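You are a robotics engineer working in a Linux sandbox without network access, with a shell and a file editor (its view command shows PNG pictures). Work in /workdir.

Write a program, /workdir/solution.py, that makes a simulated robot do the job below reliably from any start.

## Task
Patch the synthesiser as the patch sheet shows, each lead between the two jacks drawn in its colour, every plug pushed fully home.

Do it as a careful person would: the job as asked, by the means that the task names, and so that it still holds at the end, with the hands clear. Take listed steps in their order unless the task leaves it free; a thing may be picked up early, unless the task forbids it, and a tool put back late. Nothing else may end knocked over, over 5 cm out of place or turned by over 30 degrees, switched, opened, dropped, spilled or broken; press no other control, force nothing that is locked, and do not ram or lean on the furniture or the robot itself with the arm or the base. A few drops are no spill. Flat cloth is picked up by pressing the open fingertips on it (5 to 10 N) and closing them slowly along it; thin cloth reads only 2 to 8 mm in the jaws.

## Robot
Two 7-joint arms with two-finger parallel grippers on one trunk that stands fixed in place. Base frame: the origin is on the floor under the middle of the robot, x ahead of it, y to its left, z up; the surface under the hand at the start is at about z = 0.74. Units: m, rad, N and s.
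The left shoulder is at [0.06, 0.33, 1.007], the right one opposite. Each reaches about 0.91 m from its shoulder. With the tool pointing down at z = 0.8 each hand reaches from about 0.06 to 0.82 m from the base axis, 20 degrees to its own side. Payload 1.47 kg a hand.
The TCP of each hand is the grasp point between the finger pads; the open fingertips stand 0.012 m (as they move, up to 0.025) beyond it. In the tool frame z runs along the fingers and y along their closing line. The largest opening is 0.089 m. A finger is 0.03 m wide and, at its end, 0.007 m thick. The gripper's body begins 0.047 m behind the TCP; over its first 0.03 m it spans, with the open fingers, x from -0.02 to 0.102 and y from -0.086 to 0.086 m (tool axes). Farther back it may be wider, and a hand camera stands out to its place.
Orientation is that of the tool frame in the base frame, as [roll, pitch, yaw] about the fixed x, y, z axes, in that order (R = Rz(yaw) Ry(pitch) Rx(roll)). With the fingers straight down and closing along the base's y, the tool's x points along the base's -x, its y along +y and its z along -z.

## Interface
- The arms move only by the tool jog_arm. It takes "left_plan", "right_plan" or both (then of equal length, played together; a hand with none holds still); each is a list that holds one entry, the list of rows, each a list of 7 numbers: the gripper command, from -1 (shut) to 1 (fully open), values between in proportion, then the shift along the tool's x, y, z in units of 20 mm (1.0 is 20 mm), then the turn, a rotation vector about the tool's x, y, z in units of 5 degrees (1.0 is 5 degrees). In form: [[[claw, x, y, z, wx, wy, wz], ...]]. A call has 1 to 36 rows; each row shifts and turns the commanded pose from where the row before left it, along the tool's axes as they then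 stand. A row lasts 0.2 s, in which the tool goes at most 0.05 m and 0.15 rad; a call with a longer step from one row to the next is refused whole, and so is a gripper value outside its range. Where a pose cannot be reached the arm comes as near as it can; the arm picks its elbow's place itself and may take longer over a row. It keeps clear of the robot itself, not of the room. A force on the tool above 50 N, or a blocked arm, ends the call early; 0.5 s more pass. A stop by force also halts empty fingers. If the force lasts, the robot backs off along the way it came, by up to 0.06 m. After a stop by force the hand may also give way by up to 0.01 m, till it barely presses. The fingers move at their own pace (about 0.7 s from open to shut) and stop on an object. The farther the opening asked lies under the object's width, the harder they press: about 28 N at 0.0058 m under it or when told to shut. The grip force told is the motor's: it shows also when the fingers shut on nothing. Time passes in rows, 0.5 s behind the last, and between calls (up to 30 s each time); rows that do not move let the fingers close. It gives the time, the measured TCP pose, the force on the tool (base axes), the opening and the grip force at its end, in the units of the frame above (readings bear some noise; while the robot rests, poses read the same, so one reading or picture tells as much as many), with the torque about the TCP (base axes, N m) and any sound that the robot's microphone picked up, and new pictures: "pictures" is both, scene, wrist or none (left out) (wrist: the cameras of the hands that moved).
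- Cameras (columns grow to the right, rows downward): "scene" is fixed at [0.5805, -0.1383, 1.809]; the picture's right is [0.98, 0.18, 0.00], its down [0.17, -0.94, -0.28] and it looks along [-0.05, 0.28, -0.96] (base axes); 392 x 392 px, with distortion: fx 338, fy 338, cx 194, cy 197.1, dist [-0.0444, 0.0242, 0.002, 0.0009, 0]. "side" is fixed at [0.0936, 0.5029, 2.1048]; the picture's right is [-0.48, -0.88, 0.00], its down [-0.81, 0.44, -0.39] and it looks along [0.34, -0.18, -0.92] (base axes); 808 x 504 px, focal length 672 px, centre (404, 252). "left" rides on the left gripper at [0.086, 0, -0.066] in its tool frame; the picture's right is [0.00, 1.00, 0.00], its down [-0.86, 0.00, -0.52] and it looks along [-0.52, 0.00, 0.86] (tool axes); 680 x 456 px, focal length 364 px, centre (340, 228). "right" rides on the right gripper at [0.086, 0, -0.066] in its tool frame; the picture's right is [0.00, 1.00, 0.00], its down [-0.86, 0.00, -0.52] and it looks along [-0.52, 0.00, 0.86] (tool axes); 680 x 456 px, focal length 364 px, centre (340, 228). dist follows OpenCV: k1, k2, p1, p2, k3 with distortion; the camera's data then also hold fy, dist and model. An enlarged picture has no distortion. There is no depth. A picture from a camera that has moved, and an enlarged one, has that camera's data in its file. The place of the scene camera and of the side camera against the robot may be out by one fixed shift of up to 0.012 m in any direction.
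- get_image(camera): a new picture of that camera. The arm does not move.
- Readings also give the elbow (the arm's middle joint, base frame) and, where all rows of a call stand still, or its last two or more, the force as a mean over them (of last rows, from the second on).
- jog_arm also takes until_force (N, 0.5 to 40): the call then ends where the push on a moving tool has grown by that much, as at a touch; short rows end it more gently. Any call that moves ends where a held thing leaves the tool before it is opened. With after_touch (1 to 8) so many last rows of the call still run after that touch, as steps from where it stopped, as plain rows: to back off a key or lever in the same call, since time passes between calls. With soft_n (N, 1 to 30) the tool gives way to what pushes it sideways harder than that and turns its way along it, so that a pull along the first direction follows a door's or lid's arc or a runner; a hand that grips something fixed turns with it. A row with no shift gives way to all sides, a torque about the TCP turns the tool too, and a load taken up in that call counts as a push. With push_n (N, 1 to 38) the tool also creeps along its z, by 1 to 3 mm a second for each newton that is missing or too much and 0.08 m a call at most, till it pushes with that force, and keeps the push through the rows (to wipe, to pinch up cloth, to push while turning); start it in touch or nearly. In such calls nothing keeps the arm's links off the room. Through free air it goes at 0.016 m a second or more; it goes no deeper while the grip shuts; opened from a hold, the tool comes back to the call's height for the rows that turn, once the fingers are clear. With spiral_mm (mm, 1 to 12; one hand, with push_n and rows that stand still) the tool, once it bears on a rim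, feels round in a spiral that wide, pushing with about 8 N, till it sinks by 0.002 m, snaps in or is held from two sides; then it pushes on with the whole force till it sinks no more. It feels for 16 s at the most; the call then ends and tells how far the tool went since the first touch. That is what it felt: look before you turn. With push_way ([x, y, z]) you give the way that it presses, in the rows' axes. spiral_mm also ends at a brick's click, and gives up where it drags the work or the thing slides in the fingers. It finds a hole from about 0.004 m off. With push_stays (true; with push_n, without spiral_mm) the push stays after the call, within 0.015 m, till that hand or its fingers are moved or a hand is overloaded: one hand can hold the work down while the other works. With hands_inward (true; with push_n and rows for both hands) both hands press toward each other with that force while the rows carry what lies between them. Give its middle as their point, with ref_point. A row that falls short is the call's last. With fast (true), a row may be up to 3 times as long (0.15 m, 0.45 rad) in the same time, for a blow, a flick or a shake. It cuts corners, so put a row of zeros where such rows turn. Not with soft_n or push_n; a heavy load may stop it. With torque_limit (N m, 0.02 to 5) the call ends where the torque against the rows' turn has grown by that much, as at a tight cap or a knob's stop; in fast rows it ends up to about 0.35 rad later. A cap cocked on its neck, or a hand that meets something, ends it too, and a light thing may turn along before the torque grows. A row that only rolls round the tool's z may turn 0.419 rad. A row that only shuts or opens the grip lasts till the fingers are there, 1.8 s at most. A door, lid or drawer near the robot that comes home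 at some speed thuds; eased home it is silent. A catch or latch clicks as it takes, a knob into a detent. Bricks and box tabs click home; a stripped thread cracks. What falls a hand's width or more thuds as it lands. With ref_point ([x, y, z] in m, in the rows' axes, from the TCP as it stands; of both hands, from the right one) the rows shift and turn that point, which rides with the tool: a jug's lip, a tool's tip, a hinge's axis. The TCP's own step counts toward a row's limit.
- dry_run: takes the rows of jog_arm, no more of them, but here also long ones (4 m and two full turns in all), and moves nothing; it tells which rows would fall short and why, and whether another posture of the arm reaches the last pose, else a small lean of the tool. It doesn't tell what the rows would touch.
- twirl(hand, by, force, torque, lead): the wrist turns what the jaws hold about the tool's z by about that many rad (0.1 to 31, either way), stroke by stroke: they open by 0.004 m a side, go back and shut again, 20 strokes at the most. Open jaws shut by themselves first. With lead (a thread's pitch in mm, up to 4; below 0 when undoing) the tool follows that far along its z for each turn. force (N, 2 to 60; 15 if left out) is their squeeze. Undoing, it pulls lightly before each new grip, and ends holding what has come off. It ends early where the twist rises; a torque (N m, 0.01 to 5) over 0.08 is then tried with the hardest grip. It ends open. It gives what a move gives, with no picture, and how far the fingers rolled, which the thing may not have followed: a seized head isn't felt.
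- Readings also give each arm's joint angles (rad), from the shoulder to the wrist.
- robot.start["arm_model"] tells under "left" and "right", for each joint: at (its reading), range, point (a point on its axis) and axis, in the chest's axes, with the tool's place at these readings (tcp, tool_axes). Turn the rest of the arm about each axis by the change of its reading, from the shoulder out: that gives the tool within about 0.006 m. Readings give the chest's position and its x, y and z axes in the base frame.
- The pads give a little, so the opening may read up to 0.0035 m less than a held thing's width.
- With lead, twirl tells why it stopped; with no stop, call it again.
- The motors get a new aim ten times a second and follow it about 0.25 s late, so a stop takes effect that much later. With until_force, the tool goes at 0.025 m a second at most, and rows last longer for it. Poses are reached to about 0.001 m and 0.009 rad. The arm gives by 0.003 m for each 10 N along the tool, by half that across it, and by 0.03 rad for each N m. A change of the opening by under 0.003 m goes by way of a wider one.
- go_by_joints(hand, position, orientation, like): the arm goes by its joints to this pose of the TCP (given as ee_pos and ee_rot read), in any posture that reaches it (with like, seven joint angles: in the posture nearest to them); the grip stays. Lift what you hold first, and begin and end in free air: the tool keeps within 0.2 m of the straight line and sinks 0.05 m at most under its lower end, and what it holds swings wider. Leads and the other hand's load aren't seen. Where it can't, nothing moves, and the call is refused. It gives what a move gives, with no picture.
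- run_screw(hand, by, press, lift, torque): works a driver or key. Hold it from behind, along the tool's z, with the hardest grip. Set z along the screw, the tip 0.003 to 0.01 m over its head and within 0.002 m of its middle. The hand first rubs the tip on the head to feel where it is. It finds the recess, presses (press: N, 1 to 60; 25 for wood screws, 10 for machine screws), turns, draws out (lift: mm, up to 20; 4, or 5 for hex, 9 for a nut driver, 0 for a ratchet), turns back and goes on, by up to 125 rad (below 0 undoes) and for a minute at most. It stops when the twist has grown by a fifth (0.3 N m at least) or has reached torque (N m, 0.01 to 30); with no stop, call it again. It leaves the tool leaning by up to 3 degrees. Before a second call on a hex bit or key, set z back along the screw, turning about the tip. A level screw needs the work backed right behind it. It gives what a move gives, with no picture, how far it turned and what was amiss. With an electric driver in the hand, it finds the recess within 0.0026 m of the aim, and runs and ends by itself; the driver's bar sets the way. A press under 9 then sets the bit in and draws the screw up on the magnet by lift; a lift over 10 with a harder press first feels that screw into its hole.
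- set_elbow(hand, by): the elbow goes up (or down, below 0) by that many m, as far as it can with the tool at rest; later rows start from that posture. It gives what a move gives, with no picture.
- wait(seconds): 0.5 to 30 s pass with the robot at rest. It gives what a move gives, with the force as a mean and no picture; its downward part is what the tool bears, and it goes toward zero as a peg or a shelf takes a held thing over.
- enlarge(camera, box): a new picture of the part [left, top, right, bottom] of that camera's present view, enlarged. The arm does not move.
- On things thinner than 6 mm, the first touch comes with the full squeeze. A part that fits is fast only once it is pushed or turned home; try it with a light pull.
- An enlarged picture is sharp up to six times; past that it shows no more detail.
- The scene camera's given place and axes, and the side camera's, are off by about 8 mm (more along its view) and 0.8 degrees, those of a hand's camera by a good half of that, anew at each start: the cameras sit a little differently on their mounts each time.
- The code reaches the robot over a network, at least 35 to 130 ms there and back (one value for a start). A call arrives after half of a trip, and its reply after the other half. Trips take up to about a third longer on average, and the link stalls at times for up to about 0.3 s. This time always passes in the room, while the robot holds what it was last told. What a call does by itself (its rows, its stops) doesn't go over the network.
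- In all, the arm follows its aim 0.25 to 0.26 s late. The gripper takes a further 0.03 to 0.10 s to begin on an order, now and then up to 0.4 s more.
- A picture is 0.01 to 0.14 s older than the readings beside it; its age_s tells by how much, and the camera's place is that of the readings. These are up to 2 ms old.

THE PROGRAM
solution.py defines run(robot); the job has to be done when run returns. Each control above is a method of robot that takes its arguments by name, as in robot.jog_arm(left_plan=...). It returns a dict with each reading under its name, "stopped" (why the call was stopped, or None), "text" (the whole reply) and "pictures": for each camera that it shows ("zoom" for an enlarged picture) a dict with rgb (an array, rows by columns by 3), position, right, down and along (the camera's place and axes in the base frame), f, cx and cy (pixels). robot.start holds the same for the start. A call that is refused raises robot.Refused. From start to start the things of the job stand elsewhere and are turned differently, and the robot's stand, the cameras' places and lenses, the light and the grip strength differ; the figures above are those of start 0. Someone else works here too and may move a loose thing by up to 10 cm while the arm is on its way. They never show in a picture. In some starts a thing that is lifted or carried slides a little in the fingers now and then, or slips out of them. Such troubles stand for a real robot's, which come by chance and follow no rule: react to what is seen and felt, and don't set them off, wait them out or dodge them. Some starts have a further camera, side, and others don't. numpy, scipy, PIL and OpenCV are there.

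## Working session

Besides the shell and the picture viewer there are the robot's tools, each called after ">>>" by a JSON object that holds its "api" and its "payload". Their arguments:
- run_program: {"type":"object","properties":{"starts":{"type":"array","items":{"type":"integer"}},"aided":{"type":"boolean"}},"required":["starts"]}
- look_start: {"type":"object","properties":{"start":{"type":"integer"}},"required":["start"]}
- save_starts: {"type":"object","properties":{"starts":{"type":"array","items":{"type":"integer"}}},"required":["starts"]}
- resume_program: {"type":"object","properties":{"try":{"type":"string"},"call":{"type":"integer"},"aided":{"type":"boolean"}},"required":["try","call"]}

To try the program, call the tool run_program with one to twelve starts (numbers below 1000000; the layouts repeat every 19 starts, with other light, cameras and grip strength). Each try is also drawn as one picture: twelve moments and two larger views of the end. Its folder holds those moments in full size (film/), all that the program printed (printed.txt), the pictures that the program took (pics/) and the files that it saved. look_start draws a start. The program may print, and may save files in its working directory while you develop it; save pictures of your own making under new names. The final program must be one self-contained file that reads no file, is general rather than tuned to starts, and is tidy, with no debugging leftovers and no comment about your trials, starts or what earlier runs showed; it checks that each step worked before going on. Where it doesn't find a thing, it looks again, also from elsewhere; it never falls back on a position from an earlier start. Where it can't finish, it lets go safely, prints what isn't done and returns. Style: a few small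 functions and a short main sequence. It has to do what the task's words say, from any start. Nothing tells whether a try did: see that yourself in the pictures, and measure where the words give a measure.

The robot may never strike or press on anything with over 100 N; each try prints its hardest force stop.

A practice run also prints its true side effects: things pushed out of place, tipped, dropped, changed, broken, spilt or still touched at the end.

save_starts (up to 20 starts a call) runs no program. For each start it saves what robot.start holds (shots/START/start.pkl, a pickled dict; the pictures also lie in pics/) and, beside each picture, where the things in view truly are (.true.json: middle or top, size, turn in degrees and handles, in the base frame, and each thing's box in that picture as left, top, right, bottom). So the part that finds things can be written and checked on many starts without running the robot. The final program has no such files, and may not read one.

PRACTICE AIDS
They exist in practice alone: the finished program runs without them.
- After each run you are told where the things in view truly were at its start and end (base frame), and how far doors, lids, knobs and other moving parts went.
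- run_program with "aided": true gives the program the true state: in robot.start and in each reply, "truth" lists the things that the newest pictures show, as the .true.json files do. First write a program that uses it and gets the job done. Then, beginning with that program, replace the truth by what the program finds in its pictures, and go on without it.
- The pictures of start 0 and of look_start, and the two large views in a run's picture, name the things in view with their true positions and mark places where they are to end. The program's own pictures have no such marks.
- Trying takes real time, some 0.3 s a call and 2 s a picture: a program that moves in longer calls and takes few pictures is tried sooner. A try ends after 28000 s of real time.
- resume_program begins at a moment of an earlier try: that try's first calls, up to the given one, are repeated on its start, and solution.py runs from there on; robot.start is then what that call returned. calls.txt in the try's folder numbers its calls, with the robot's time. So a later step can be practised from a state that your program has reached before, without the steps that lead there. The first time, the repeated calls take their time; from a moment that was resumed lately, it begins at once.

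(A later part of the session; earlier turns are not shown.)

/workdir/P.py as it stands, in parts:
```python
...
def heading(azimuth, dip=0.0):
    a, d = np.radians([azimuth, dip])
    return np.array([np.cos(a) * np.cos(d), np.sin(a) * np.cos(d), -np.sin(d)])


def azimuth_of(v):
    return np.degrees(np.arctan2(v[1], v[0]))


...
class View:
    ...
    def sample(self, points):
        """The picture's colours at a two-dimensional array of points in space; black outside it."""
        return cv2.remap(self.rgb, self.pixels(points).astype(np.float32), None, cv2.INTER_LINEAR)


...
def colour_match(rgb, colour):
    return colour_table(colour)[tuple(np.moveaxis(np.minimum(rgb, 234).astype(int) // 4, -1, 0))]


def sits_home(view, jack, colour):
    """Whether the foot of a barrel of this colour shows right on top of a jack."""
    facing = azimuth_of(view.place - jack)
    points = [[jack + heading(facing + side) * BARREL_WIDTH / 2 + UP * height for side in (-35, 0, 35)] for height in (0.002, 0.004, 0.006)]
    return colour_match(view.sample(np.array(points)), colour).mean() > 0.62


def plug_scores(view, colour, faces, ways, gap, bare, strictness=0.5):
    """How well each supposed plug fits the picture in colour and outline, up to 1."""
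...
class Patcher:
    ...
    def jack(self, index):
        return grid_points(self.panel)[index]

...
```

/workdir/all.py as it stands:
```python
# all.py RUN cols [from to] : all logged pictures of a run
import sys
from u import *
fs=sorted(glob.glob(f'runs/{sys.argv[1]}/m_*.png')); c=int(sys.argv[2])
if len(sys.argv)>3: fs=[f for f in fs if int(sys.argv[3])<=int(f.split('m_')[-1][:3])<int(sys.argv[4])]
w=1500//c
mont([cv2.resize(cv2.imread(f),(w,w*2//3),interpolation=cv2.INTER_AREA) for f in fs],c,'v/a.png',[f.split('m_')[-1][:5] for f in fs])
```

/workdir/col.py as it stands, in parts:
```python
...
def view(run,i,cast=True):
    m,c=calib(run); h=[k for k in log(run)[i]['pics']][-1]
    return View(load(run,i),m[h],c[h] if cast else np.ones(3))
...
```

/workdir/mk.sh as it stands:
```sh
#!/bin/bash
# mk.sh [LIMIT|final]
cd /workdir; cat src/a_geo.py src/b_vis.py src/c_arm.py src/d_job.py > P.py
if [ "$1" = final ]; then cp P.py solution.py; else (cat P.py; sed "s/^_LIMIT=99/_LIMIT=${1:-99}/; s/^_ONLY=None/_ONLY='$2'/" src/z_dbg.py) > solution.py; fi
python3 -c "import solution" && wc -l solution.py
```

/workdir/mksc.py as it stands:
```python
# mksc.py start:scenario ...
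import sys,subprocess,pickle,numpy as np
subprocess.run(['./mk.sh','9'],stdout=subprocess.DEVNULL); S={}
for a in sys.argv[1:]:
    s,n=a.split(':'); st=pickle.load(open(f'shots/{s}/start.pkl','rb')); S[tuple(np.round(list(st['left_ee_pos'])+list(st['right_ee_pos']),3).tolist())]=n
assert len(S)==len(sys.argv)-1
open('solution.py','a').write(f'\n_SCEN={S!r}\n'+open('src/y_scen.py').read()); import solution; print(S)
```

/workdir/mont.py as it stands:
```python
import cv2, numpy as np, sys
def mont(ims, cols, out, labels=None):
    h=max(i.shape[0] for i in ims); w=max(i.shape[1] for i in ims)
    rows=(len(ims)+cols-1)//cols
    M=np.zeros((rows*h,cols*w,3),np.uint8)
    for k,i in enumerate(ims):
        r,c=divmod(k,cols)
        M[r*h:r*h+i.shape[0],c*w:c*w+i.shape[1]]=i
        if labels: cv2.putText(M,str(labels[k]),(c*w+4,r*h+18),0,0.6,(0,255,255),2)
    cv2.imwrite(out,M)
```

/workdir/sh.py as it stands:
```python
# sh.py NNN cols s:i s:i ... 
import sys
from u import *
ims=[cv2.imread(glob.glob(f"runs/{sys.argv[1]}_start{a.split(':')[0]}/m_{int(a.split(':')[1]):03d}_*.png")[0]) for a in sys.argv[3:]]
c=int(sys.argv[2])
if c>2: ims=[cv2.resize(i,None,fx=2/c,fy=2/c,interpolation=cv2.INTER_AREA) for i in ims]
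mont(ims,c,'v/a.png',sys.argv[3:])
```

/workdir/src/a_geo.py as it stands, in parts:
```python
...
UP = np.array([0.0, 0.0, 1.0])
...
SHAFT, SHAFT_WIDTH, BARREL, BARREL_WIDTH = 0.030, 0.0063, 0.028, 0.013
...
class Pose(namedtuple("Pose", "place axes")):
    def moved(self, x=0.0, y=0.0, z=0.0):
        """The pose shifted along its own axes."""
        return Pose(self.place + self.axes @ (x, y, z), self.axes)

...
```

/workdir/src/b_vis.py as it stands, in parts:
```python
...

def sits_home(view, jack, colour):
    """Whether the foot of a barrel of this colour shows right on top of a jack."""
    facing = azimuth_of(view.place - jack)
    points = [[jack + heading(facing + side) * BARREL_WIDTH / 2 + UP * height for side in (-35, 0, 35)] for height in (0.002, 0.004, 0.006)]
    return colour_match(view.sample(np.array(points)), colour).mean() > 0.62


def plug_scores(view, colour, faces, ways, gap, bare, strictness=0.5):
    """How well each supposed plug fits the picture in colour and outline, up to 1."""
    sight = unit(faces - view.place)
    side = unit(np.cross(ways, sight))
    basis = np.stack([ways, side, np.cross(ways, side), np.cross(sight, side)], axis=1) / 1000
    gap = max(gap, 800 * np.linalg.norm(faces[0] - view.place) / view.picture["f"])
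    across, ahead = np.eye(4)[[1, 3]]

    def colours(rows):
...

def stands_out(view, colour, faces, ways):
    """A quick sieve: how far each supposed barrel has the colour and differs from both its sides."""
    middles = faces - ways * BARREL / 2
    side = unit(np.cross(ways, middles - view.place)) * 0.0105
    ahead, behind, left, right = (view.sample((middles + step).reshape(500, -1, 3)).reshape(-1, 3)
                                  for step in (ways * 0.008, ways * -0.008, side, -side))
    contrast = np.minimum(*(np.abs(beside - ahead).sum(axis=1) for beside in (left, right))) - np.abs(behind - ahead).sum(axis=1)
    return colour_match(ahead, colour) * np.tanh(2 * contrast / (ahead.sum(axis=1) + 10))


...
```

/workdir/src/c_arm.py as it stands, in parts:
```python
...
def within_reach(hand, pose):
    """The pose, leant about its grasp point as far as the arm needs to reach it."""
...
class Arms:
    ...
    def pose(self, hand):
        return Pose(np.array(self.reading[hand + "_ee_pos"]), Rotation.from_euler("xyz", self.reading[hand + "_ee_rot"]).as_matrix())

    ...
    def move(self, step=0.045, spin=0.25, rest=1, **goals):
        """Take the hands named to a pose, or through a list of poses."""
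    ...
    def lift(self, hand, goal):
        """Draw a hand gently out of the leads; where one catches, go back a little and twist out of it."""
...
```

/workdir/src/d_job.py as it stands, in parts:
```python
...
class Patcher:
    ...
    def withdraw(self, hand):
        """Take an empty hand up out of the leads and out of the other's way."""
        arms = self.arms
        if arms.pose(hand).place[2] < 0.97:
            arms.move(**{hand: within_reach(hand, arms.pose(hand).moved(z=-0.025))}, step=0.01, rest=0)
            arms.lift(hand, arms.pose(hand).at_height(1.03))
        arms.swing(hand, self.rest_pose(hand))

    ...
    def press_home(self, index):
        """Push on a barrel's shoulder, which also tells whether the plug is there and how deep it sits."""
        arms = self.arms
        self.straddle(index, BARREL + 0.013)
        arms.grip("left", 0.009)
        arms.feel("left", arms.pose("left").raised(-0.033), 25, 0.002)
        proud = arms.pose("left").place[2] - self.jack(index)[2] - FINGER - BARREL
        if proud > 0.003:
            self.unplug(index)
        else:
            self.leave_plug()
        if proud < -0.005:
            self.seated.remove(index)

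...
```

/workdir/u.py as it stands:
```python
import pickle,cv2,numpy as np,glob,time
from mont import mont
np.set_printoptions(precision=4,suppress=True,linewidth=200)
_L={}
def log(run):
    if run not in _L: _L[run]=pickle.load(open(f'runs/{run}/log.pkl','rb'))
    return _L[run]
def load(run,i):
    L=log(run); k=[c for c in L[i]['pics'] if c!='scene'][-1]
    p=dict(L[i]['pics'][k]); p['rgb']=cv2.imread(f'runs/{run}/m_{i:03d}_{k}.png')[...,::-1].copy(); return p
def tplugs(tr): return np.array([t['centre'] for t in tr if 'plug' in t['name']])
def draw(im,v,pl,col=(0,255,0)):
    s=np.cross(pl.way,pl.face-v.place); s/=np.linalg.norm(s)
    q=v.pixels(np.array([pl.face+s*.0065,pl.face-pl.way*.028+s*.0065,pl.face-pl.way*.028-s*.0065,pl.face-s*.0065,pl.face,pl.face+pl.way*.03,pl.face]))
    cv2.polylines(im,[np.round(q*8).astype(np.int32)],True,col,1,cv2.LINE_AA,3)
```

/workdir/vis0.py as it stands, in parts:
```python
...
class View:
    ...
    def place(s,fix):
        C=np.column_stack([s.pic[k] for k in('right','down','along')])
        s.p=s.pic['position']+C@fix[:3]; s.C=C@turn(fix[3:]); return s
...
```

>>> {"api": "run_program", "payload": {"starts": [0,2,3,5,10,12,13,8], "aided": true}}

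```text
start 0: the program ran to its end; ended at 243 s after 110 calls; force stops 0; side effects: none; picture: runs/020_start0/film.png
truly, at the start (base frame, m): synthesiser cable middle [0.718, -0.103, 0.751]; synthesiser cable plug middle [0.617, -0.086, 0.754], turned -90.0 degrees; synthesiser cable plug middle [0.618, -0.12, 0.754], turned -90.0 degrees; synthesiser cable middle [0.6, 0.552, 0.751]; synthesiser cable plug middle [0.584, 0.451, 0.754], turned 0.0 degrees; synthesiser cable plug middle [0.618, 0.451, 0.754], turned 0.0 degrees; synthesiser cable middle [0.719, -0.241, 0.751]; synthesiser cable plug middle [0.618, -0.224, 0.754], turned -90.0 degrees; synthesiser cable plug middle [0.619, -0.258, 0.754], turned -90.0 degrees; synthesiser cable middle [0.462, 0.55, 0.751]; synthesiser cable plug middle [0.446, 0.45, 0.754], turned 0.0 degrees; synthesiser cable plug middle [0.48, 0.45, 0.754], turned 0.0 degrees; synthesiser cable middle [0.669, 0.552, 0.751]; synthesiser cable plug middle [0.653, 0.451, 0.754], turned 0.0 degrees; synthesiser cable plug middle [0.687, 0.452, 0.754], turned 0.0 degrees; synthesiser cable middle [0.719, -0.172, 0.751]
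truly, at the end (base frame, m): synthesiser cable middle [0.573, 0.302, 0.819]; synthesiser cable plug middle [0.528, 0.338, 0.795], turned 113.0 degrees; synthesiser cable plug middle [0.563, 0.286, 0.795], turned 94.0 degrees; synthesiser cable middle [0.6, 0.552, 0.751]; synthesiser cable plug middle [0.584, 0.451, 0.754], turned 0.0 degrees; synthesiser cable plug middle [0.618, 0.451, 0.754], turned 0.0 degrees; synthesiser cable middle [0.719, -0.241, 0.751]; synthesiser cable plug middle [0.618, -0.224, 0.754], turned -90.0 degrees; synthesiser cable plug middle [0.619, -0.258, 0.754], turned -90.0 degrees; synthesiser cable middle [0.462, 0.55, 0.751]; synthesiser cable plug middle [0.446, 0.45, 0.754], turned 0.0 degrees; synthesiser cable plug middle [0.48, 0.45, 0.754], turned 0.0 degrees; synthesiser cable middle [0.669, 0.552, 0.751]; synthesiser cable plug middle [0.653, 0.451, 0.754], turned 0.0 degrees; synthesiser cable plug middle [0.687, 0.452, 0.754], turned 0.0 degrees; synthesiser cable middle [0.719, -0.172, 0.751]
scenario miss
All leads are patched.
leads 1.0 mishaps 3

start 2: the program ran to its end; ended at 398 s after 175 calls; force stops 0; side effects: none; picture: runs/020_start2/film.png
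truly, at the start (base frame, m): synthesiser cable middle [0.774, -0.147, 0.751]; synthesiser cable plug middle [0.673, -0.131, 0.754], turned -89.0 degrees; synthesiser cable plug middle [0.673, -0.164, 0.754], turned -90.0 degrees; synthesiser cable middle [0.627, 0.501, 0.751]; synthesiser cable plug middle [0.607, 0.401, 0.754], turned -2.0 degrees; synthesiser cable plug middle [0.641, 0.4, 0.754], turned -2.0 degrees; synthesiser cable middle [0.775, -0.285, 0.751]; synthesiser cable plug middle [0.674, -0.269, 0.754], turned -89.0 degrees; synthesiser cable plug middle [0.675, -0.302, 0.754], turned -90.0 degrees; synthesiser cable middle [0.489, 0.505, 0.751]; synthesiser cable plug middle [0.469, 0.405, 0.754], turned -2.0 degrees; synthesiser cable plug middle [0.503, 0.404, 0.754], turned -2.0 degrees; synthesiser cable middle [0.696, 0.498, 0.751]; synthesiser cable plug middle [0.676, 0.398, 0.754], turned -2.0 degrees; synthesiser cable plug middle [0.71, 0.397, 0.754], turned -2.0 degrees; synthesiser cable middle [0.774, -0.216, 0.751]
truly, at the end (base frame, m): synthesiser cable middle [0.773, -0.158, 0.751]; synthesiser cable plug middle [0.674, -0.141, 0.754], turned -89.0 degrees; synthesiser cable plug middle [0.673, -0.155, 0.754], turned -102.0 degrees; synthesiser cable middle [0.627, 0.501, 0.751]; synthesiser cable plug middle [0.607, 0.401, 0.754], turned -2.0 degrees; synthesiser cable plug middle [0.641, 0.4, 0.754], turned -2.0 degrees; synthesiser cable middle [0.569, 0.213, 0.892]; synthesiser cable plug middle [0.605, 0.188, 0.795], turned 108.0 degrees; synthesiser cable plug middle [0.568, 0.238, 0.795], turned 118.0 degrees; synthesiser cable middle [0.489, 0.505, 0.751]; synthesiser cable plug middle [0.469, 0.405, 0.754],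 turned -2.0 degrees; synthesiser cable plug middle [0.503, 0.404, 0.754], turned -2.0 degrees; synthesiser cable middle [0.696, 0.498, 0.751]; synthesiser cable plug middle [0.676, 0.398, 0.754], turned -2.0 degrees; synthesiser cable plug middle [0.71, 0.397, 0.754], turned -2.0 degrees; synthesiser cable middle [0.775, -0.215, 0.751]
scenario squeeze
The white lead gave trouble: its plug was not gripped.
ERR KeyError(5)
leads 1.0 mishaps 6

start 3: the program ran to its end; ended at 1030 s after 455 calls; force stops 0; side effects: none; picture: runs/020_start3/film.png
truly, at the start (base frame, m): synthesiser cable middle [0.818, -0.151, 0.751]; synthesiser cable plug middle [0.717, -0.134, 0.754], turned -90.0 degrees; synthesiser cable plug middle [0.717, -0.167, 0.754], turned -90.0 degrees; synthesiser cable middle [0.685, 0.496, 0.751]; synthesiser cable plug middle [0.669, 0.395, 0.754], turned 1.0 degrees; synthesiser cable plug middle [0.703, 0.395, 0.754], turned 1.0 degrees; synthesiser cable middle [0.818, -0.289, 0.751]; synthesiser cable plug middle [0.717, -0.272, 0.754], turned -90.0 degrees; synthesiser cable plug middle [0.717, -0.305, 0.754], turned -90.0 degrees; synthesiser cable middle [0.547, 0.494, 0.751]; synthesiser cable plug middle [0.531, 0.393, 0.754], turned 1.0 degrees; synthesiser cable plug middle [0.565, 0.394, 0.754], turned 1.0 degrees; synthesiser cable middle [0.754, 0.496, 0.751]; synthesiser cable plug middle [0.738, 0.396, 0.754], turned 1.0 degrees; synthesiser cable plug middle [0.772, 0.396, 0.754], turned 1.0 degrees; synthesiser cable middle [0.818, -0.22, 0.751]
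truly, at the end (base frame, m): synthesiser cable middle [0.541, -0.13, 0.729]; synthesiser cable plug middle [0.636, -0.122, 0.746], turned 98.0 degrees; synthesiser cable plug middle [0.617, -0.183, 0.747], turned 42.0 degrees; synthesiser cable middle [0.685, 0.496, 0.751]; synthesiser cable plug middle [0.669, 0.395, 0.754], turned 1.0 degrees; synthesiser cable plug middle [0.703, 0.395, 0.754], turned 1.0 degrees; synthesiser cable middle [0.818, -0.289, 0.751]; synthesiser cable plug middle [0.717, -0.272, 0.754], turned -90.0 degrees; synthesiser cable plug middle [0.717, -0.305, 0.754], turned -90.0 degrees; synthesiser cable middle [0.547, 0.494, 0.751]; synthesiser cable plug middle [0.531, 0.393, 0.754], turned 1.0 degrees; synthesiser cable plug middle [0.565, 0.394, 0.754], turned 1.0 degrees; synthesiser cable middle [0.754, 0.496, 0.751]; synthesiser cable plug middle [0.738, 0.396, 0.754], turned 1.0 degrees; synthesiser cable plug middle [0.772, 0.396, 0.754], turned 1.0 degrees; synthesiser cable middle [0.659, 0.084, 0.834]
scenario dropR
The white lead gave trouble: it was no longer where it had been seen; its plug was not gripped; the left hand missed a barrel.
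The white lead gave trouble: it was no longer where it had been seen; its plug was not gripped.
The white lead gave trouble: it was no longer where it had been seen; its plug was not gripped.
Not patched: white.
leads 1.0 mishaps 19

start 5: the program ran to its end; ended at 412 s after 193 calls; force stops 0; side effects: none; picture: runs/020_start5/film.png
truly, at the start (base frame, m): synthesiser cable middle [0.718, -0.15, 0.751]; synthesiser cable plug middle [0.617, -0.133, 0.754], turned -90.0 degrees; synthesiser cable plug middle [0.617, -0.167, 0.754], turned -90.0 degrees; synthesiser cable middle [0.601, 0.494, 0.751]; synthesiser cable plug middle [0.584, 0.393, 0.754], turned 0.0 degrees; synthesiser cable plug middle [0.617, 0.393, 0.754], turned 0.0 degrees; synthesiser cable middle [0.718, -0.288, 0.751]; synthesiser cable plug middle [0.617, -0.271, 0.754], turned -90.0 degrees; synthesiser cable plug middle [0.617, -0.305, 0.754], turned -90.0 degrees; synthesiser cable middle [0.463, 0.494, 0.751]; synthesiser cable plug middle [0.446, 0.394, 0.754], turned 0.0 degrees; synthesiser cable plug middle [0.479, 0.394, 0.754], turned 0.0 degrees; synthesiser cable middle [0.67, 0.494, 0.751]; synthesiser cable plug middle [0.653, 0.393, 0.754], turned 0.0 degrees; synthesiser cable plug middle [0.686, 0.393, 0.754], turned 0.0 degrees; synthesiser cable middle [0.718, -0.219, 0.751]
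truly, at the end (base frame, m): synthesiser cable middle [0.537, 0.262, 0.819]; synthesiser cable plug middle [0.53, 0.277, 0.795], turned 97.0 degrees; synthesiser cable plug middle [0.568, 0.227, 0.795], turned 121.0 degrees; synthesiser cable middle [0.601, 0.494, 0.751]; synthesiser cable plug middle [0.584, 0.393, 0.754], turned 0.0 degrees; synthesiser cable plug middle [0.617, 0.393, 0.754], turned 0.0 degrees; synthesiser cable middle [0.541, 0.202, 0.894]; synthesiser cable plug middle [0.568, 0.177, 0.795], turned 98.0 degrees; synthesiser cable plug middle [0.53, 0.226, 0.795], turned 123.0 degrees; synthesiser cable middle [0.463, 0.494, 0.751]; synthesiser cable plug middle [0.446, 0.394, 0.754], turned 0.0 degrees; synthesiser cable plug middle [0.479, 0.394, 0.754], turned 0.0 degrees; synthesiser cable middle [0.67, 0.494, 0.751]; synthesiser cable plug middle [0.653, 0.393, 0.754], turned 0.0 degrees; synthesiser cable plug middle [0.686, 0.393, 0.754], turned 0.0 degrees; synthesiser cable middle [0.718, -0.219, 0.751]
scenario dropA
All leads are patched.
leads 2.0 mishaps 3

start 10: the program ran to its end; ended at 901 s after 423 calls; force stops 0; side effects: none; picture: runs/020_start10/film.png
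truly, at the start (base frame, m): synthesiser cable middle [0.773, -0.153, 0.751]; synthesiser cable plug middle [0.672, -0.138, 0.754], turned -89.0 degrees; synthesiser cable plug middle [0.673, -0.172, 0.754], turned -89.0 degrees; synthesiser cable middle [0.639, 0.491, 0.751]; synthesiser cable plug middle [0.622, 0.39, 0.754], turned 0.0 degrees; synthesiser cable plug middle [0.656, 0.39, 0.754], turned 0.0 degrees; synthesiser cable middle [0.775, -0.291, 0.751]; synthesiser cable plug middle [0.674, -0.276, 0.754], turned -89.0 degrees; synthesiser cable plug middle [0.675, -0.31, 0.754], turned -89.0 degrees; synthesiser cable middle [0.501, 0.491, 0.751]; synthesiser cable plug middle [0.484, 0.39, 0.754], turned 0.0 degrees; synthesiser cable plug middle [0.518, 0.39, 0.754], turned 0.0 degrees; synthesiser cable middle [0.708, 0.491, 0.751]; synthesiser cable plug middle [0.691, 0.39, 0.754], turned 0.0 degrees; synthesiser cable plug middle [0.725, 0.39, 0.754], turned 0.0 degrees; synthesiser cable middle [0.774, -0.222, 0.751]
truly, at the end (base frame, m): synthesiser cable middle [0.621, 0.247, 0.826]; synthesiser cable plug middle [0.571, 0.271, 0.795], turned 123.0 degrees; synthesiser cable plug middle [0.61, 0.221, 0.795], turned 92.0 degrees; synthesiser cable middle [0.637, 0.491, 0.751]; synthesiser cable plug middle [0.62, 0.391, 0.754], turned -3.0 degrees; synthesiser cable plug middle [0.634, 0.392, 0.754], turned -12.0 degrees; synthesiser cable middle [0.626, 0.209, 0.825]; synthesiser cable plug middle [0.611, 0.171, 0.795], turned -83.0 degrees; synthesiser cable plug middle [0.572, 0.221, 0.795], turned 108.0 degrees; synthesiser cable middle [0.501, 0.491, 0.751]; synthesiser cable plug middle [0.484, 0.39, 0.754], turned 0.0 degrees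; synthesiser cable plug middle [0.518, 0.39, 0.754], turned 0.0 degrees; synthesiser cable middle [0.704, 0.479, 0.751]; synthesiser cable plug middle [0.741, 0.384, 0.755], turned 31.0 degrees; synthesiser cable plug middle [0.763, 0.398, 0.747], turned 24.0 degrees; synthesiser cable middle [0.773, -0.221, 0.751]
scenario dropB
The red lead gave trouble: a plug slipped out on the way to its jack; its loose plug was not seen; its plug was not gripped.
The red lead gave trouble: its plug was not gripped.
All leads are patched.
leads 2.0 mishaps 13

start 12: the program ran to its end; ended at 911 s after 376 calls; force stops 3, the hardest at 58 N; side effects: none; picture: runs/020_start12/film.png
truly, at the start (base frame, m): synthesiser cable middle [0.768, -0.201, 0.751]; synthesiser cable plug middle [0.667, -0.184, 0.754], turned -90.0 degrees; synthesiser cable plug middle [0.667, -0.217, 0.754], turned -90.0 degrees; synthesiser cable middle [0.642, 0.446, 0.751]; synthesiser cable plug middle [0.627, 0.346, 0.754], turned 1.0 degrees; synthesiser cable plug middle [0.661, 0.346, 0.754], turned 1.0 degrees; synthesiser cable middle [0.768, -0.339, 0.751]; synthesiser cable plug middle [0.667, -0.322, 0.754], turned -90.0 degrees; synthesiser cable plug middle [0.667, -0.355, 0.754], turned -90.0 degrees; synthesiser cable middle [0.504, 0.444, 0.751]; synthesiser cable plug middle [0.489, 0.343, 0.754], turned 1.0 degrees; synthesiser cable plug middle [0.523, 0.344, 0.754], turned 1.0 degrees; synthesiser cable middle [0.711, 0.447, 0.751]; synthesiser cable plug middle [0.696, 0.347, 0.754], turned 1.0 degrees; synthesiser cable plug middle [0.73, 0.347, 0.754], turned 1.0 degrees; synthesiser cable middle [0.768, -0.27, 0.751]
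truly, at the end (base frame, m): synthesiser cable middle [0.768, -0.2, 0.751]; synthesiser cable plug middle [0.667, -0.185, 0.754], turned -88.0 degrees; synthesiser cable plug middle [0.667, -0.217, 0.754], turned -90.0 degrees; synthesiser cable middle [0.497, 0.141, 0.855]; synthesiser cable plug middle [0.561, 0.114, 0.795], turned 99.0 degrees; synthesiser cable plug middle [0.516, 0.211, 0.795], turned 113.0 degrees; synthesiser cable middle [0.768, -0.339, 0.751]; synthesiser cable plug middle [0.667, -0.321, 0.754], turned -90.0 degrees; synthesiser cable plug middle [0.667, -0.355, 0.754], turned -90.0 degrees; synthesiser cable middle [0.578, 0.127, 0.847]; synthesiser cable plug middle [0.519, 0.161, 0.795], turned 171.0 degrees; synthesiser cable plug middle [0.602, 0.066, 0.795], turned 116.0 degrees; synthesiser cable middle [0.712, 0.447, 0.751]; synthesiser cable plug middle [0.692, 0.346, 0.755], turned -2.0 degrees; synthesiser cable plug middle [0.741, 0.348, 0.755], turned 8.0 degrees; synthesiser cable middle [0.768, -0.27, 0.751]
scenario dropL
The yellow lead gave trouble: a move was stopped: stopped in row 2 (left hand): the force on the tool passed its limit at 50 N (the readings are from after the stop); the commanded pose is now the measured one; a plug slipped out on the way to its jack; its loose plug was not seen; the right hand missed a plug's shaft.
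Trouble: a move was stopped: stopped (right hand): the force on the tool passed its limit at 50 N (the readings are from after the stop) (hand on the other arm); the commanded pose is now the measured one.
Trouble: a move was stopped: stopped in row 10 (left hand): the force on the tool passed its limit at 58 N (the readings are from after the stop) (hand on the other arm); the commanded pose is now the measured one.
All leads are patched.
leads 2.0 mishaps 13

start 13: the program ran to its end; ended at 292 s after 140 calls; force stops 0; side effects: none; picture: runs/020_start13/film.png
truly, at the start (base frame, m): synthesiser cable middle [0.718, -0.151, 0.751]; synthesiser cable plug middle [0.617, -0.134, 0.754], turned -90.0 degrees; synthesiser cable plug middle [0.617, -0.167, 0.754], turned -90.0 degrees; synthesiser cable middle [0.582, 0.504, 0.751]; synthesiser cable plug middle [0.566, 0.403, 0.754], turned 1.0 degrees; synthesiser cable plug middle [0.6, 0.403, 0.754], turned 1.0 degrees; synthesiser cable middle [0.718, -0.289, 0.751]; synthesiser cable plug middle [0.617, -0.272, 0.754], turned -90.0 degrees; synthesiser cable plug middle [0.617, -0.305, 0.754], turned -90.0 degrees; synthesiser cable middle [0.444, 0.501, 0.751]; synthesiser cable plug middle [0.428, 0.4, 0.754], turned 1.0 degrees; synthesiser cable plug middle [0.462, 0.401, 0.754], turned 1.0 degrees; synthesiser cable middle [0.651, 0.505, 0.751]; synthesiser cable plug middle [0.635, 0.404, 0.754], turned 1.0 degrees; synthesiser cable plug middle [0.669, 0.405, 0.754], turned 1.0 degrees; synthesiser cable middle [0.718, -0.22, 0.751]
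truly, at the end (base frame, m): synthesiser cable middle [0.515, 0.201, 0.836]; synthesiser cable plug middle [0.529, 0.198, 0.797], turned 76.0 degrees; synthesiser cable plug middle [0.511, 0.265, 0.795], turned 111.0 degrees; synthesiser cable middle [0.582, 0.504, 0.751]; synthesiser cable plug middle [0.566, 0.403, 0.754], turned 1.0 degrees; synthesiser cable plug middle [0.6, 0.403, 0.754], turned 1.0 degrees; synthesiser cable middle [0.51, 0.187, 0.886]; synthesiser cable plug middle [0.557, 0.169, 0.795], turned 102.0 degrees; synthesiser cable plug middle [0.515, 0.216, 0.795], turned 5.0 degrees; synthesiser cable middle [0.444, 0.501, 0.751]; synthesiser cable plug middle [0.428, 0.4, 0.754], turned 1.0 degrees; synthesiser cable plug middle [0.462, 0.401, 0.754], turned 1.0 degrees; synthesiser cable middle [0.651, 0.505, 0.751]; synthesiser cable plug middle [0.635, 0.404, 0.754], turned 1.0 degrees; synthesiser cable plug middle [0.669, 0.405, 0.754], turned 1.0 degrees; synthesiser cable middle [0.717, -0.22, 0.751]
scenario pop
All leads are patched.
leads 2.0 mishaps 1

start 8: the program ran to its end; ended at 483 s after 224 calls; force stops 0; side effects: none; picture: runs/020_start8/film.png
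truly, at the start (base frame, m): synthesiser cable middle [0.718, -0.1, 0.751]; synthesiser cable plug middle [0.617, -0.083, 0.754], turned -90.0 degrees; synthesiser cable plug middle [0.617, -0.117, 0.754], turned -90.0 degrees; synthesiser cable middle [0.589, 0.541, 0.751]; synthesiser cable plug middle [0.572, 0.44, 0.754], turned 0.0 degrees; synthesiser cable plug middle [0.606, 0.44, 0.754], turned 0.0 degrees; synthesiser cable middle [0.718, -0.238, 0.751]; synthesiser cable plug middle [0.617, -0.221, 0.754], turned -90.0 degrees; synthesiser cable plug middle [0.617, -0.255, 0.754], turned -90.0 degrees; synthesiser cable middle [0.451, 0.541, 0.751]; synthesiser cable plug middle [0.434, 0.44, 0.754], turned 0.0 degrees; synthesiser cable plug middle [0.468, 0.44, 0.754], turned 0.0 degrees; synthesiser cable middle [0.658, 0.541, 0.751]; synthesiser cable plug middle [0.641, 0.44, 0.754], turned 0.0 degrees; synthesiser cable plug middle [0.675, 0.44, 0.754], turned 0.0 degrees; synthesiser cable middle [0.718, -0.169, 0.751]
truly, at the end (base frame, m): synthesiser cable middle [0.518, 0.296, 0.862]; synthesiser cable plug middle [0.556, 0.28, 0.795], turned 104.0 degrees; synthesiser cable plug middle [0.519, 0.331, 0.795], turned 117.0 degrees; synthesiser cable middle [0.591, 0.541, 0.751]; synthesiser cable plug middle [0.572, 0.44, 0.754], turned 0.0 degrees; synthesiser cable plug middle [0.607, 0.44, 0.755], turned -4.0 degrees; synthesiser cable middle [0.718, -0.238, 0.751]; synthesiser cable plug middle [0.617, -0.221, 0.755], turned -91.0 degrees; synthesiser cable plug middle [0.617, -0.255, 0.754], turned -90.0 degrees; synthesiser cable middle [0.538, 0.242, 0.883]; synthesiser cable plug middle [0.48, 0.282, 0.795], turned -70.0 degrees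; synthesiser cable plug middle [0.554, 0.18, 0.795], turned -49.0 degrees; synthesiser cable middle [0.658, 0.541, 0.751]; synthesiser cable plug middle [0.64, 0.44, 0.755], turned -2.0 degrees; synthesiser cable plug middle [0.674, 0.441, 0.755], turned 0.0 degrees; synthesiser cable middle [0.719, -0.17, 0.751]
scenario letgo
All leads are patched.
leads 2.0 mishaps 6
```

```bash
cd /workdir
python3 sm.py 020 24 | cut -c1-170 | sed 's/^\(==.*elbow [0-9.@]*\).*/\1/'
```

```text
== 020_start0 S=(0.52,0.21) n=146 t=243 real=8min elbow 0.148@5
   65 white INJECT: offset
   73 white went [-2.1 -5.7 -2.2] NOSNAP
   76 white went [ 3.7 -4.5 -5.9] NOSNAP
   88 white plug_first: a plug would not go into its jack
   125 white INJECT: offset
   133 white went [  4.8 -11.3 -30.1] snap
== 020_start2 S=(0.57,0.16) n=237 t=398 real=9min elbow 0.194@5
   45 white INJECT: squeezed
   66 white fetch.pick_up: its plug was not gripped
   87 white fetch.pick_up: its plug was not gripped
   110 white fetch.pick_up: its plug was not gripped
   131 white fetch.pick_up: its plug was not gripped
   154 white fetch.pick_up: its plug was not gripped
   233 red  ERR KeyError: 5
== 020_start3 S=(0.62,0.14) n=644 t=1029 real=18min elbow 0.249@0
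   48 white INJECT: drop R
   49 white grip: heard: thud, thud
   59 white take: the left hand missed a barrel
   78 white fetch: it was no longer where it had been seen
   99 white fetch: it was no longer where it had been seen
   122 white fetch: it was no longer where it had been seen
   157 white fetch.pick_up: its plug was not gripped
   192 white fetch.pick_up: its plug was not gripped
   260 green SNAG l z0.859 F[1.0, -0.2, 0.2] M[0.03, 0.02, 0.0]
   307 white fetch: it was no longer where it had been seen
   328 white fetch: it was no longer where it had been seen
   351 white fetch: it was no longer where it had been seen
   386 white fetch.pick_up: its plug was not gripped
   407 white fetch: it was no longer where it had been seen
   442 white fetch.pick_up: its plug was not gripped
   489 white fetch: it was no longer where it had been seen
   510 white fetch: it was no longer where it had been seen
   547 white fetch.pick_up: its plug was not gripped
   568 white fetch: it was no longer where it had been seen
   589 white fetch: it was no longer where it had been seen
   612 white fetch: it was no longer where it had been seen
== 020_start5 S=(0.53,0.15) n=264 t=412 real=12min elbow 0.264@0
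   65 white INJECT: drop A
   72 white plug_first.insert: a plug slipped out on the way to its jack
   159 red INJECT: drop B from R
   173 red look_from.withdraw.move: heard: thud
   182 red unplug.move: heard: pop
== 020_start8 S=(0.52,0.21) n=304 t=482 real=13min elbow 0.194@218
   48 white attempt.advance: fake take
   50 white attempt.advance: fake take
   75 white fetch.pick_up: its plug was not gripped
   96 white fetch.pick_up: its plug was not gripped
   197 yellow attempt.advance: fake catch
   198 yellow attempt.advance: fake catch
== 020_start10 S=(0.57,0.15) n=566 t=900 real=24min elbow 0.279@0
   148 red INJECT: drop B
   155 red plug_second.insert: a plug slipped out on the way to its jack
   166 red unplug.move: heard: pop
   172 red catch: its loose plug was not seen
   176 red catch: its loose plug was not seen
   180 red let_go.withdraw.swing ERR go_by_joints Refused('it found no way there; nothing moved')
   212 red fetch.pick_up: its plug was not gripped
   240 red fetch.pick_up: its plug was not gripped
   270 red fetch.pick_up: its plug was not gripped
   314 red fetch.pick_up: its plug was not gripped
   342 red fetch.pick_up: its plug was not gripped
   372 red fetch.pick_up: its plug was not gripped
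   400 red fetch.pick_up: its plug was not gripped
   430 red fetch.pick_up: its plug was not gripped
   468 red fetch.pick_up: its plug was not gripped
== 020_start12 S=(0.56,0.09) n=491 t=910 real=33min elbow 0.264@44
   47 purple INJECT: drop L at meeting
   48 purple grip: heard: thud, thud, thud
   57 purple pass_to_right.pinch_shaft: the right hand missed a plug's shaft
   171 yellow INJECT: drop both
   180 yellow plug_first.insert: a plug slipped out on the way to its jack
   190 yellow take.move: left hand out of reach, approached as far as the arm can: row 3 (row 3: the arm is stretched; short by 0.011 m
   211 yellow plug_first.insert.push: stopped in row 3 (right hand): the held thing left the tool; the commanded pose is now the measured one
   224 yellow unplug.move: heard: pop
   225 yellow SNAG l z0.968 F[0.7, 0.2, 2.1] M[-0.03, 0.02, 0.01]
   240 yellow catch.pinch_shaft: the right hand missed a plug's shaft
   244 yellow catch: its loose plug was not seen
   248 yellow catch: its loose plug was not seen
   270 yellow fetch.pick_up.move: a move was stopped: stopped in row 2 (left hand): the force on the tool passed its limit a
   322 yellow went [-1.5 -1.  -4.4] NOSNAP
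   325 yellow went [-0.9 -1.2 -4.5] NOSNAP
   328 yellow went [-0.2  0.5 -3.7] NOSNAP
   339 yellow plug_first.give_back.pinch_shaft: the right hand missed a plug's shaft
   342 yellow let_go.withdraw.swing: a move was stopped: stopped (right hand): the force on the tool passed its limit at 50 N (
   343 yellow look_from.withdraw.swing ERR go_by_joints Refused('it found no way there; nothing moved')
   345 yellow withdraw.swing.move: a move was stopped: stopped in row 10 (left hand): the force on the tool passed its limit 
   346 yellow look_from.withdraw.swing ERR go_by_joints Refused('it found no way there; nothing moved')
   365 yellow catch.pinch_shaft: the right hand missed a plug's shaft
   382 yellow went [ 0.9  6.7 -0.2] NOSNAP
   385 yellow went [-6.5  0.3 -0.2] NOSNAP
== 020_start13 S=(0.52,0.14) n=188 t=292 real=9min elbow 0.224@5
   165 red attempt.unplug.move: heard: pop
   170 red INJECT: popped 5
```

```bash
cd /workdir && python3 lg.py 020_start2 57 88 | grep -v "swing\|search" | cut -c1-150; python3 lg.py 020_start8 60 118 | grep -v "swing\|look_from\|withdraw\|lift" | cut -c1-150; python3 - <<'E'
from u import *
def pics(run,who): return [i for i,r in enumerate(log(run)) if r['name']=='get_image' and r['who'].endswith(who)]
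for s in (2,8,3,10,12): print(s,pics(f'020_start{s}','fetch.look'),pics(f'020_start{s}','catch.look'))
E
```

```text
58 fetch PLUG white fit 0.75 (0.669,-0.139,0.753) way (-1.00,-0.03,-0.04) truth-est (-1.1,-0.9,0.4)
59 fetch.pick_up.move t=84 r4 R(0.649,-0.141,0.783) w23.4
60 fetch.pick_up.feel t=85 r3 R(0.650,-0.141,0.782) w23.4 TOUCH
61 fetch.pick_up.move t=86 r2 R(0.649,-0.140,0.783) w23.4
62 pick_up.pinch.grip t=87 r2 R(0.649,-0.140,0.783) w0.0
63 pick_up.pinch.grip t=88 r1 R(0.649,-0.140,0.783) w22.6
64 fetch.pick_up.move t=89 r2 R(0.649,-0.139,0.782) w22.6 F(-1,1,4)
65 fetch.pick_up.grip t=90 r2 R(0.649,-0.140,0.780) w48.8
66 fetch.pick_up MISHAP ('itsplugwasnotgripped',)
69 look_from.withdraw.move t=94 r4 R(0.649,-0.139,0.805) w48.8
70 withdraw.lift.feel t=104 r11 R(0.648,-0.140,1.028) w48.8
77 fetch.move t=116 r5 R(0.648,-0.140,0.833) w22.6
79 fetch PLUG white fit 0.74 (0.668,-0.139,0.755) way (-1.00,-0.05,-0.04) truth-est (0.2,-0.8,-0.4)
80 fetch.pick_up.move t=120 r3 R(0.647,-0.141,0.787) w22.6
81 fetch.pick_up.feel t=121 r3 R(0.647,-0.141,0.781) w22.6 TOUCH
82 fetch.pick_up.move t=122 r1 R(0.646,-0.141,0.782) w22.6
83 pick_up.pinch.grip t=123 r2 R(0.646,-0.141,0.782) w0.0
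84 pick_up.pinch.grip t=124 r2 R(0.646,-0.141,0.783) w22.9
85 fetch.pick_up.move t=124 r2 R(0.646,-0.141,0.778) w22.9
86 fetch.pick_up.grip t=126 r2 R(0.646,-0.141,0.778) w48.7
87 fetch.pick_up MISHAP ('itsplugwasnotgripped',)
63 fetch.search.lying_plug PLUG white fit 0.74 (0.671,-0.170,0.761) way (-0.48,0.87,-0.06) truth-est (-1.9,-1.6,2.3)
64 fetch.search.lying_plug PLUG white fit 0.70 (0.663,-0.168,0.771) way (-0.50,0.86,-0.01) truth-est (5.4,-3.7,-6.6)
65 fetch.move t=96 r5 R(0.651,-0.151,0.854) w22.6
67 fetch PLUG white fit 0.71 (0.668,-0.170,0.765) way (-0.42,0.89,-0.16) truth-est (0.7,-1.4,-1.8)
68 fetch.pick_up.move t=100 r3 R(0.658,-0.149,0.792) w22.6
69 fetch.pick_up.feel t=102 r3 R(0.658,-0.150,0.786) w22.6 TOUCH
70 fetch.pick_up.move t=103 r2 R(0.658,-0.150,0.788) w22.6
71 pick_up.pinch.grip t=104 r3 R(0.658,-0.150,0.788) w0.0
72 pick_up.pinch.grip t=105 r2 R(0.658,-0.150,0.788) w22.8
73 fetch.pick_up.move t=106 r2 R(0.659,-0.149,0.786) w22.8 F(0,0,3)
74 fetch.pick_up.grip t=107 r3 R(0.659,-0.150,0.784) w48.7
75 fetch.pick_up MISHAP ('itsplugwasnotgripped',)
76 fetch.search.lying_plug PLUG white fit 0.44 (0.326,0.428,0.746) way (-1.00,-0.03,-0.05)
77 fetch.search.lying_plug PLUG white fit 0.77 (0.617,-0.081,0.745) way (-0.98,-0.00,-0.17) truth-est (-5.3,-1.7,8.0)
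84 fetch.search.lying_plug PLUG white fit 0.76 (0.674,-0.168,0.758) way (-0.43,0.89,-0.14) truth-est (-3.3,-1.4,4.0)
85 fetch.search.lying_plug PLUG white fit 0.73 (0.667,-0.166,0.768) way (-0.48,0.88,-0.05) truth-est (4.1,-3.5,-4.9)
86 fetch.move t=131 r4 R(0.661,-0.144,0.848) w22.7
88 fetch PLUG white fit 0.70 (0.670,-0.167,0.764) way (-0.42,0.89,-0.15) truth-est (1.2,-2.1,-2.2)
89 fetch.pick_up.move t=135 r4 R(0.659,-0.148,0.790) w22.7
90 fetch.pick_up.feel t=136 r3 R(0.659,-0.149,0.785) w22.7 TOUCH
91 fetch.pick_up.move t=137 r2 R(0.658,-0.149,0.786) w22.7
92 pick_up.pinch.grip t=138 r1 R(0.658,-0.149,0.786) w0.3
93 pick_up.pinch.grip t=139 r2 R(0.658,-0.149,0.786) w23.1
94 fetch.pick_up.move t=140 r1 R(0.659,-0.148,0.784) w23.1
95 fetch.pick_up.grip t=141 r3 R(0.658,-0.150,0.783) w48.8
96 fetch.pick_up MISHAP ('itsplugwasnotgripped',)
97 let_go.grip t=142 r2 L(0.480,0.391,1.080) w29.5
98 let_go.grip t=143 r4 R(0.659,-0.149,0.785) w30.2 F(-0,-0,5)
102 fetch.search.lying_plug PLUG white fit 0.44 (0.326,0.428,0.746) way (-1.00,-0.03,-0.05)
103 fetch.search.lying_plug PLUG white fit 0.77 (0.617,-0.081,0.745) way (-0.98,-0.00,-0.17) truth-est (-5.3,-1.7,8.0)
107 fetch.search.lying_plug PLUG white fit 0.76 (0.678,-0.161,0.757) way (-0.32,0.94,-0.10) truth-est (-0.6,-2.1,0.4)
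108 fetch.search.lying_plug PLUG white fit 0.72 (0.672,-0.161,0.766) way (-0.26,0.95,-0.17) truth-est (6.2,-2.6,-8.8)
109 fetch.move t=168 r6 R(0.668,-0.140,0.844) w23.0
111 fetch PLUG white fit 0.69 (0.677,-0.161,0.759) way (-0.31,0.94,-0.12) truth-est (0.1,-1.9,-1.3)
112 fetch.pick_up.move t=171 r3 R(0.670,-0.141,0.786) w23.0
113 fetch.pick_up.feel t=173 r5 R(0.673,-0.141,0.777) w23.0 TOUCH
114 fetch.pick_up.move t=174 r3 R(0.671,-0.141,0.778) w23.0
115 pick_up.pinch.grip t=175 r5 R(0.671,-0.141,0.778) w6.5
116 fetch.move t=178 r8 R(0.673,-0.140,1.107) w6.5
117 present.move t=181 r9 R(0.620,-0.084,1.154) w6.5
2 [57, 78, 101, 122, 145, 169] [186, 189]
8 [40, 66, 87, 110, 173, 215] [127, 130, 240, 243]
3 [40, 76, 97, 120, 148, 183, 207, 305, 326, 349, 377, 405, 433, 487, 508, 538, 566, 587, 610] [224, 227]
10 [40, 104, 203, 231, 261, 305, 333, 363, 391, 421, 459, 487] [57, 60, 121, 124, 170, 174, 512, 515]
12 [40, 74, 138, 267, 282, 416] [91, 94, 163, 166, 196, 199, 232, 235, 242, 246, 307, 310, 357, 360, 367, 370, 442, 445]
```

```bash
cd /workdir && python3 sh.py 020 4 2:169 8:66 3:76 3:148 3:183 3:405 10:170 10:174 10:203 10:459 12:74 12:235 12:242 12:267 12:282 13:187
```

```text
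(no output)
```

View /workdir/v/a.png

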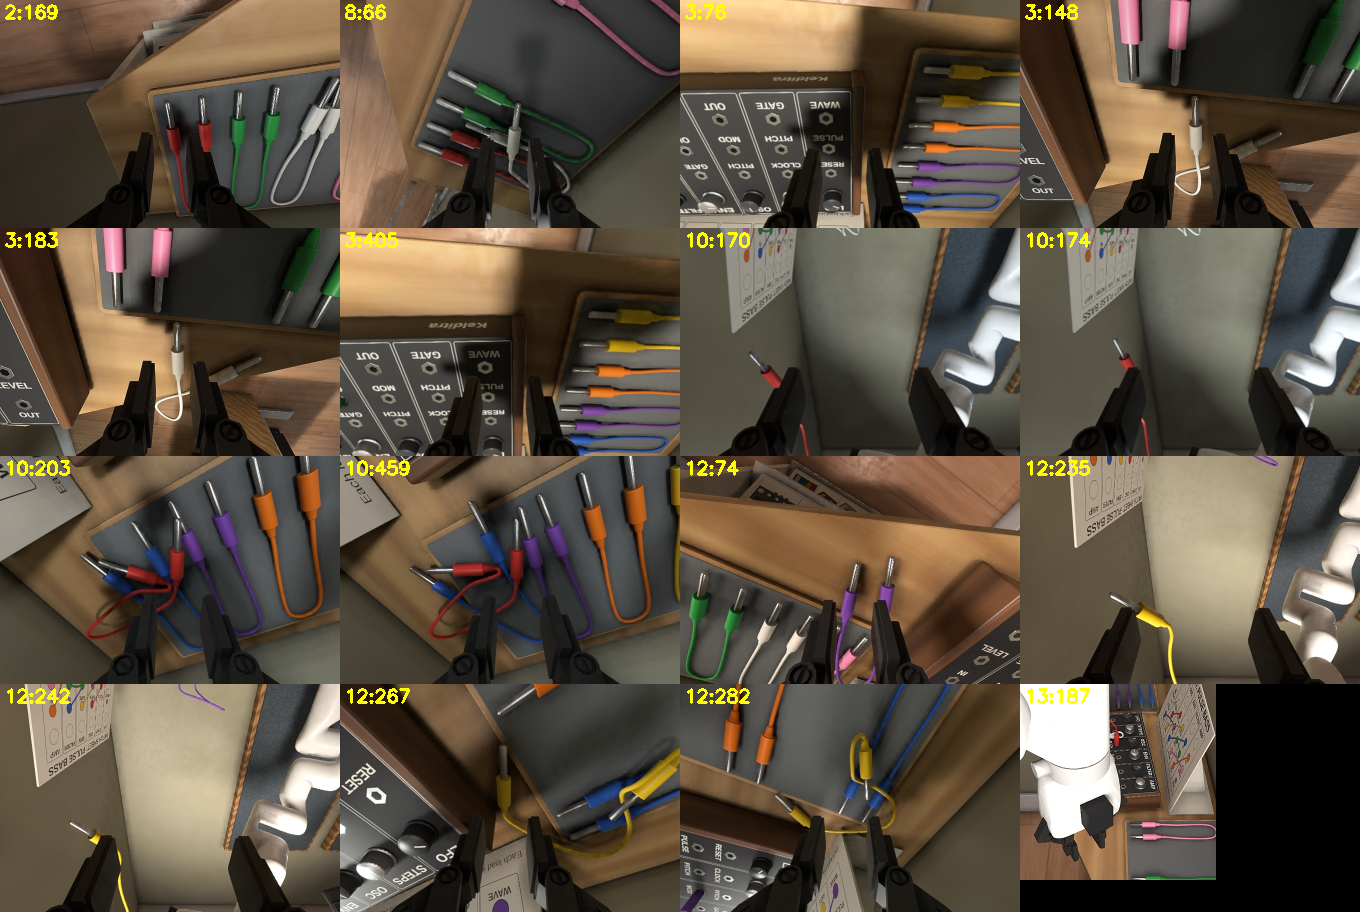

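```bash
cd /workdir && cat > insp.py <<'E'
import sys
from u import *
import P
from col import view
def foot(v,jack,colour):
    facing=P.azimuth_of(v.place-jack)
    pts=[[jack+P.heading(facing+s)*.0065+P.UP*h for s in (-35,0,35)] for h in (0.002,0.004,0.006)]
    return P.colour_match(v.sample(np.array(pts)),colour).mean()
def shape(v,jack,colour):
    f=jack+np.mgrid[-1:2,-1:2,-1:4].reshape(3,-1).T/1000
    return P.plug_scores(v,colour,f,np.tile(-P.UP,(len(f),1)),0.6,False).max()
for run in sys.argv[1:]:
    L=log(run)
    for i,r in enumerate(L):
        if r['name']=='sits_home':
            (_,k),jack,c=r['args']; v=view(run,k); print(f"{k}:{c[0]}{np.round(jack[:2]*100).astype(int).tolist()} {foot(v,jack,c):.2f} {shape(v,jack,c):.2f}".replace(', ',','),end=' | ')
    print()
E
python3 insp.py 020_start13 020_start5 020_start8 020_start10 020_start12 020_start0
```

```text
173:w[51,27] 1.00 0.59 | 173:w[55,22] 0.97 0.15 | 173:r[52,22] 0.50 0.40 | 173:r[56,17] 0.84 0.68 | 181:r[52,22] 0.74 0.58 | 
225:w[53,28] 0.66 0.47 | 225:w[57,23] 0.88 0.50 | 225:r[53,23] 0.72 0.57 | 225:r[57,18] 0.64 0.59 | 233:w[53,28] 0.92 0.57 | 233:w[57,23] 0.84 0.49 | 233:r[53,23] 0.68 0.65 | 233:r[57,18] 0.42 0.49 | 241:r[57,18] 0.58 0.42 | 246:r[57,18] 0.22 0.56 | 251:r[57,18] 0.59 0.62 | 257:r[57,18] 0.69 0.65 | 
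279:w[52,33] 1.00 0.58 | 279:w[55,28] 1.00 0.49 | 279:y[48,28] 0.58 0.66 | 279:y[55,18] 0.75 0.50 | 287:y[48,28] 0.51 0.50 | 292:y[48,28] 0.00 0.30 | 297:y[48,28] 0.73 0.78 | 
278:w[57,27] 1.00 0.63 | 278:w[61,22] 0.98 0.71 | 284:w[57,27] 1.00 0.66 | 284:w[61,22] 0.99 0.72 | 438:w[57,27] 1.00 0.68 | 438:w[61,22] 0.96 0.73 | 551:w[57,27] 0.61 0.52 | 551:w[61,22] 0.67 0.42 | 551:r[57,22] 0.91 0.55 | 551:r[61,17] 0.87 0.72 | 559:w[57,27] 0.78 0.45 | 
350:p[52,21] 0.89 0.69 | 350:p[56,11] 0.77 0.61 | 481:p[52,21] 0.73 0.57 | 481:p[56,11] 0.74 0.64 | 481:y[52,16] 0.86 0.80 | 481:y[60,7] 0.82 0.44 | 
138:w[53,34] 1.00 0.61 | 138:w[56,29] 1.00 0.62 | 
```

```bash
cd /workdir && cat > ed.py <<'E'
A,V,J,G,D='src/c_arm.py','src/b_vis.py','src/d_job.py','src/a_geo.py','src/z_dbg.py'
def sub(path,old,new):
    s=open(path).read(); assert s.count(old)==1,(path,old[:60],s.count(old)); open(path,'w').write(s.replace(old,new))
def between(path,a,b,new):
    s=open(path).read(); i=s.index(a); j=s.index(b,i+1) if b else len(s); open(path,'w').write(s[:i]+new+s[j:])
E
python3 - <<'E'
from ed import *
between(V,"def sits_home(","def plug_scores(","")
sub(V,"def stands_out(",'''def sits_home(view, jack, colour):
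    """Whether a plug of this colour stands on a jack, the foot of its barrel right on the nut."""
    facing = azimuth_of(view.place - jack)
    foot = [[jack + heading(facing + side) * BARREL_WIDTH / 2 + UP * height for side in (-35, 0, 35)] for height in (0.002, 0.004, 0.006)]
    faces = jack + np.mgrid[-1:2, -1:2, -1:4].reshape(3, -1).T / 1000
    return (colour_match(view.sample(np.array(foot)), colour).mean() > 0.52
            and plug_scores(view, colour, faces, np.tile(-UP, (len(faces), 1)), 0.6, False).max() > 0.38)


def stands_out(''')
s=open(J).read().replace("self.seated.remove(","self.seated.discard("); open(J,'w').write(s)
sub(J,'''        if arms.pose(hand).place[2] < 0.97:
            arms.move(**{hand: within_reach(hand, arms.pose(hand).moved(z=-0.025))}, step=0.01, rest=0)
            arms.lift(''','''        if np.linalg.norm(arms.pose("left").place - arms.pose("right").place) < 0.13:
            arms.move(**{hand: within_reach(hand, arms.pose(hand).moved(z=-0.08))}, step=0.02, rest=0)
        if arms.pose(hand).place[2] < 0.97:
            arms.move(**{hand: within_reach(hand, arms.pose(hand).moved(z=-0.025))}, step=0.01, rest=0)
            arms.lift(''')
E
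./mk.sh 9
```

```text
1098 solution.py
```

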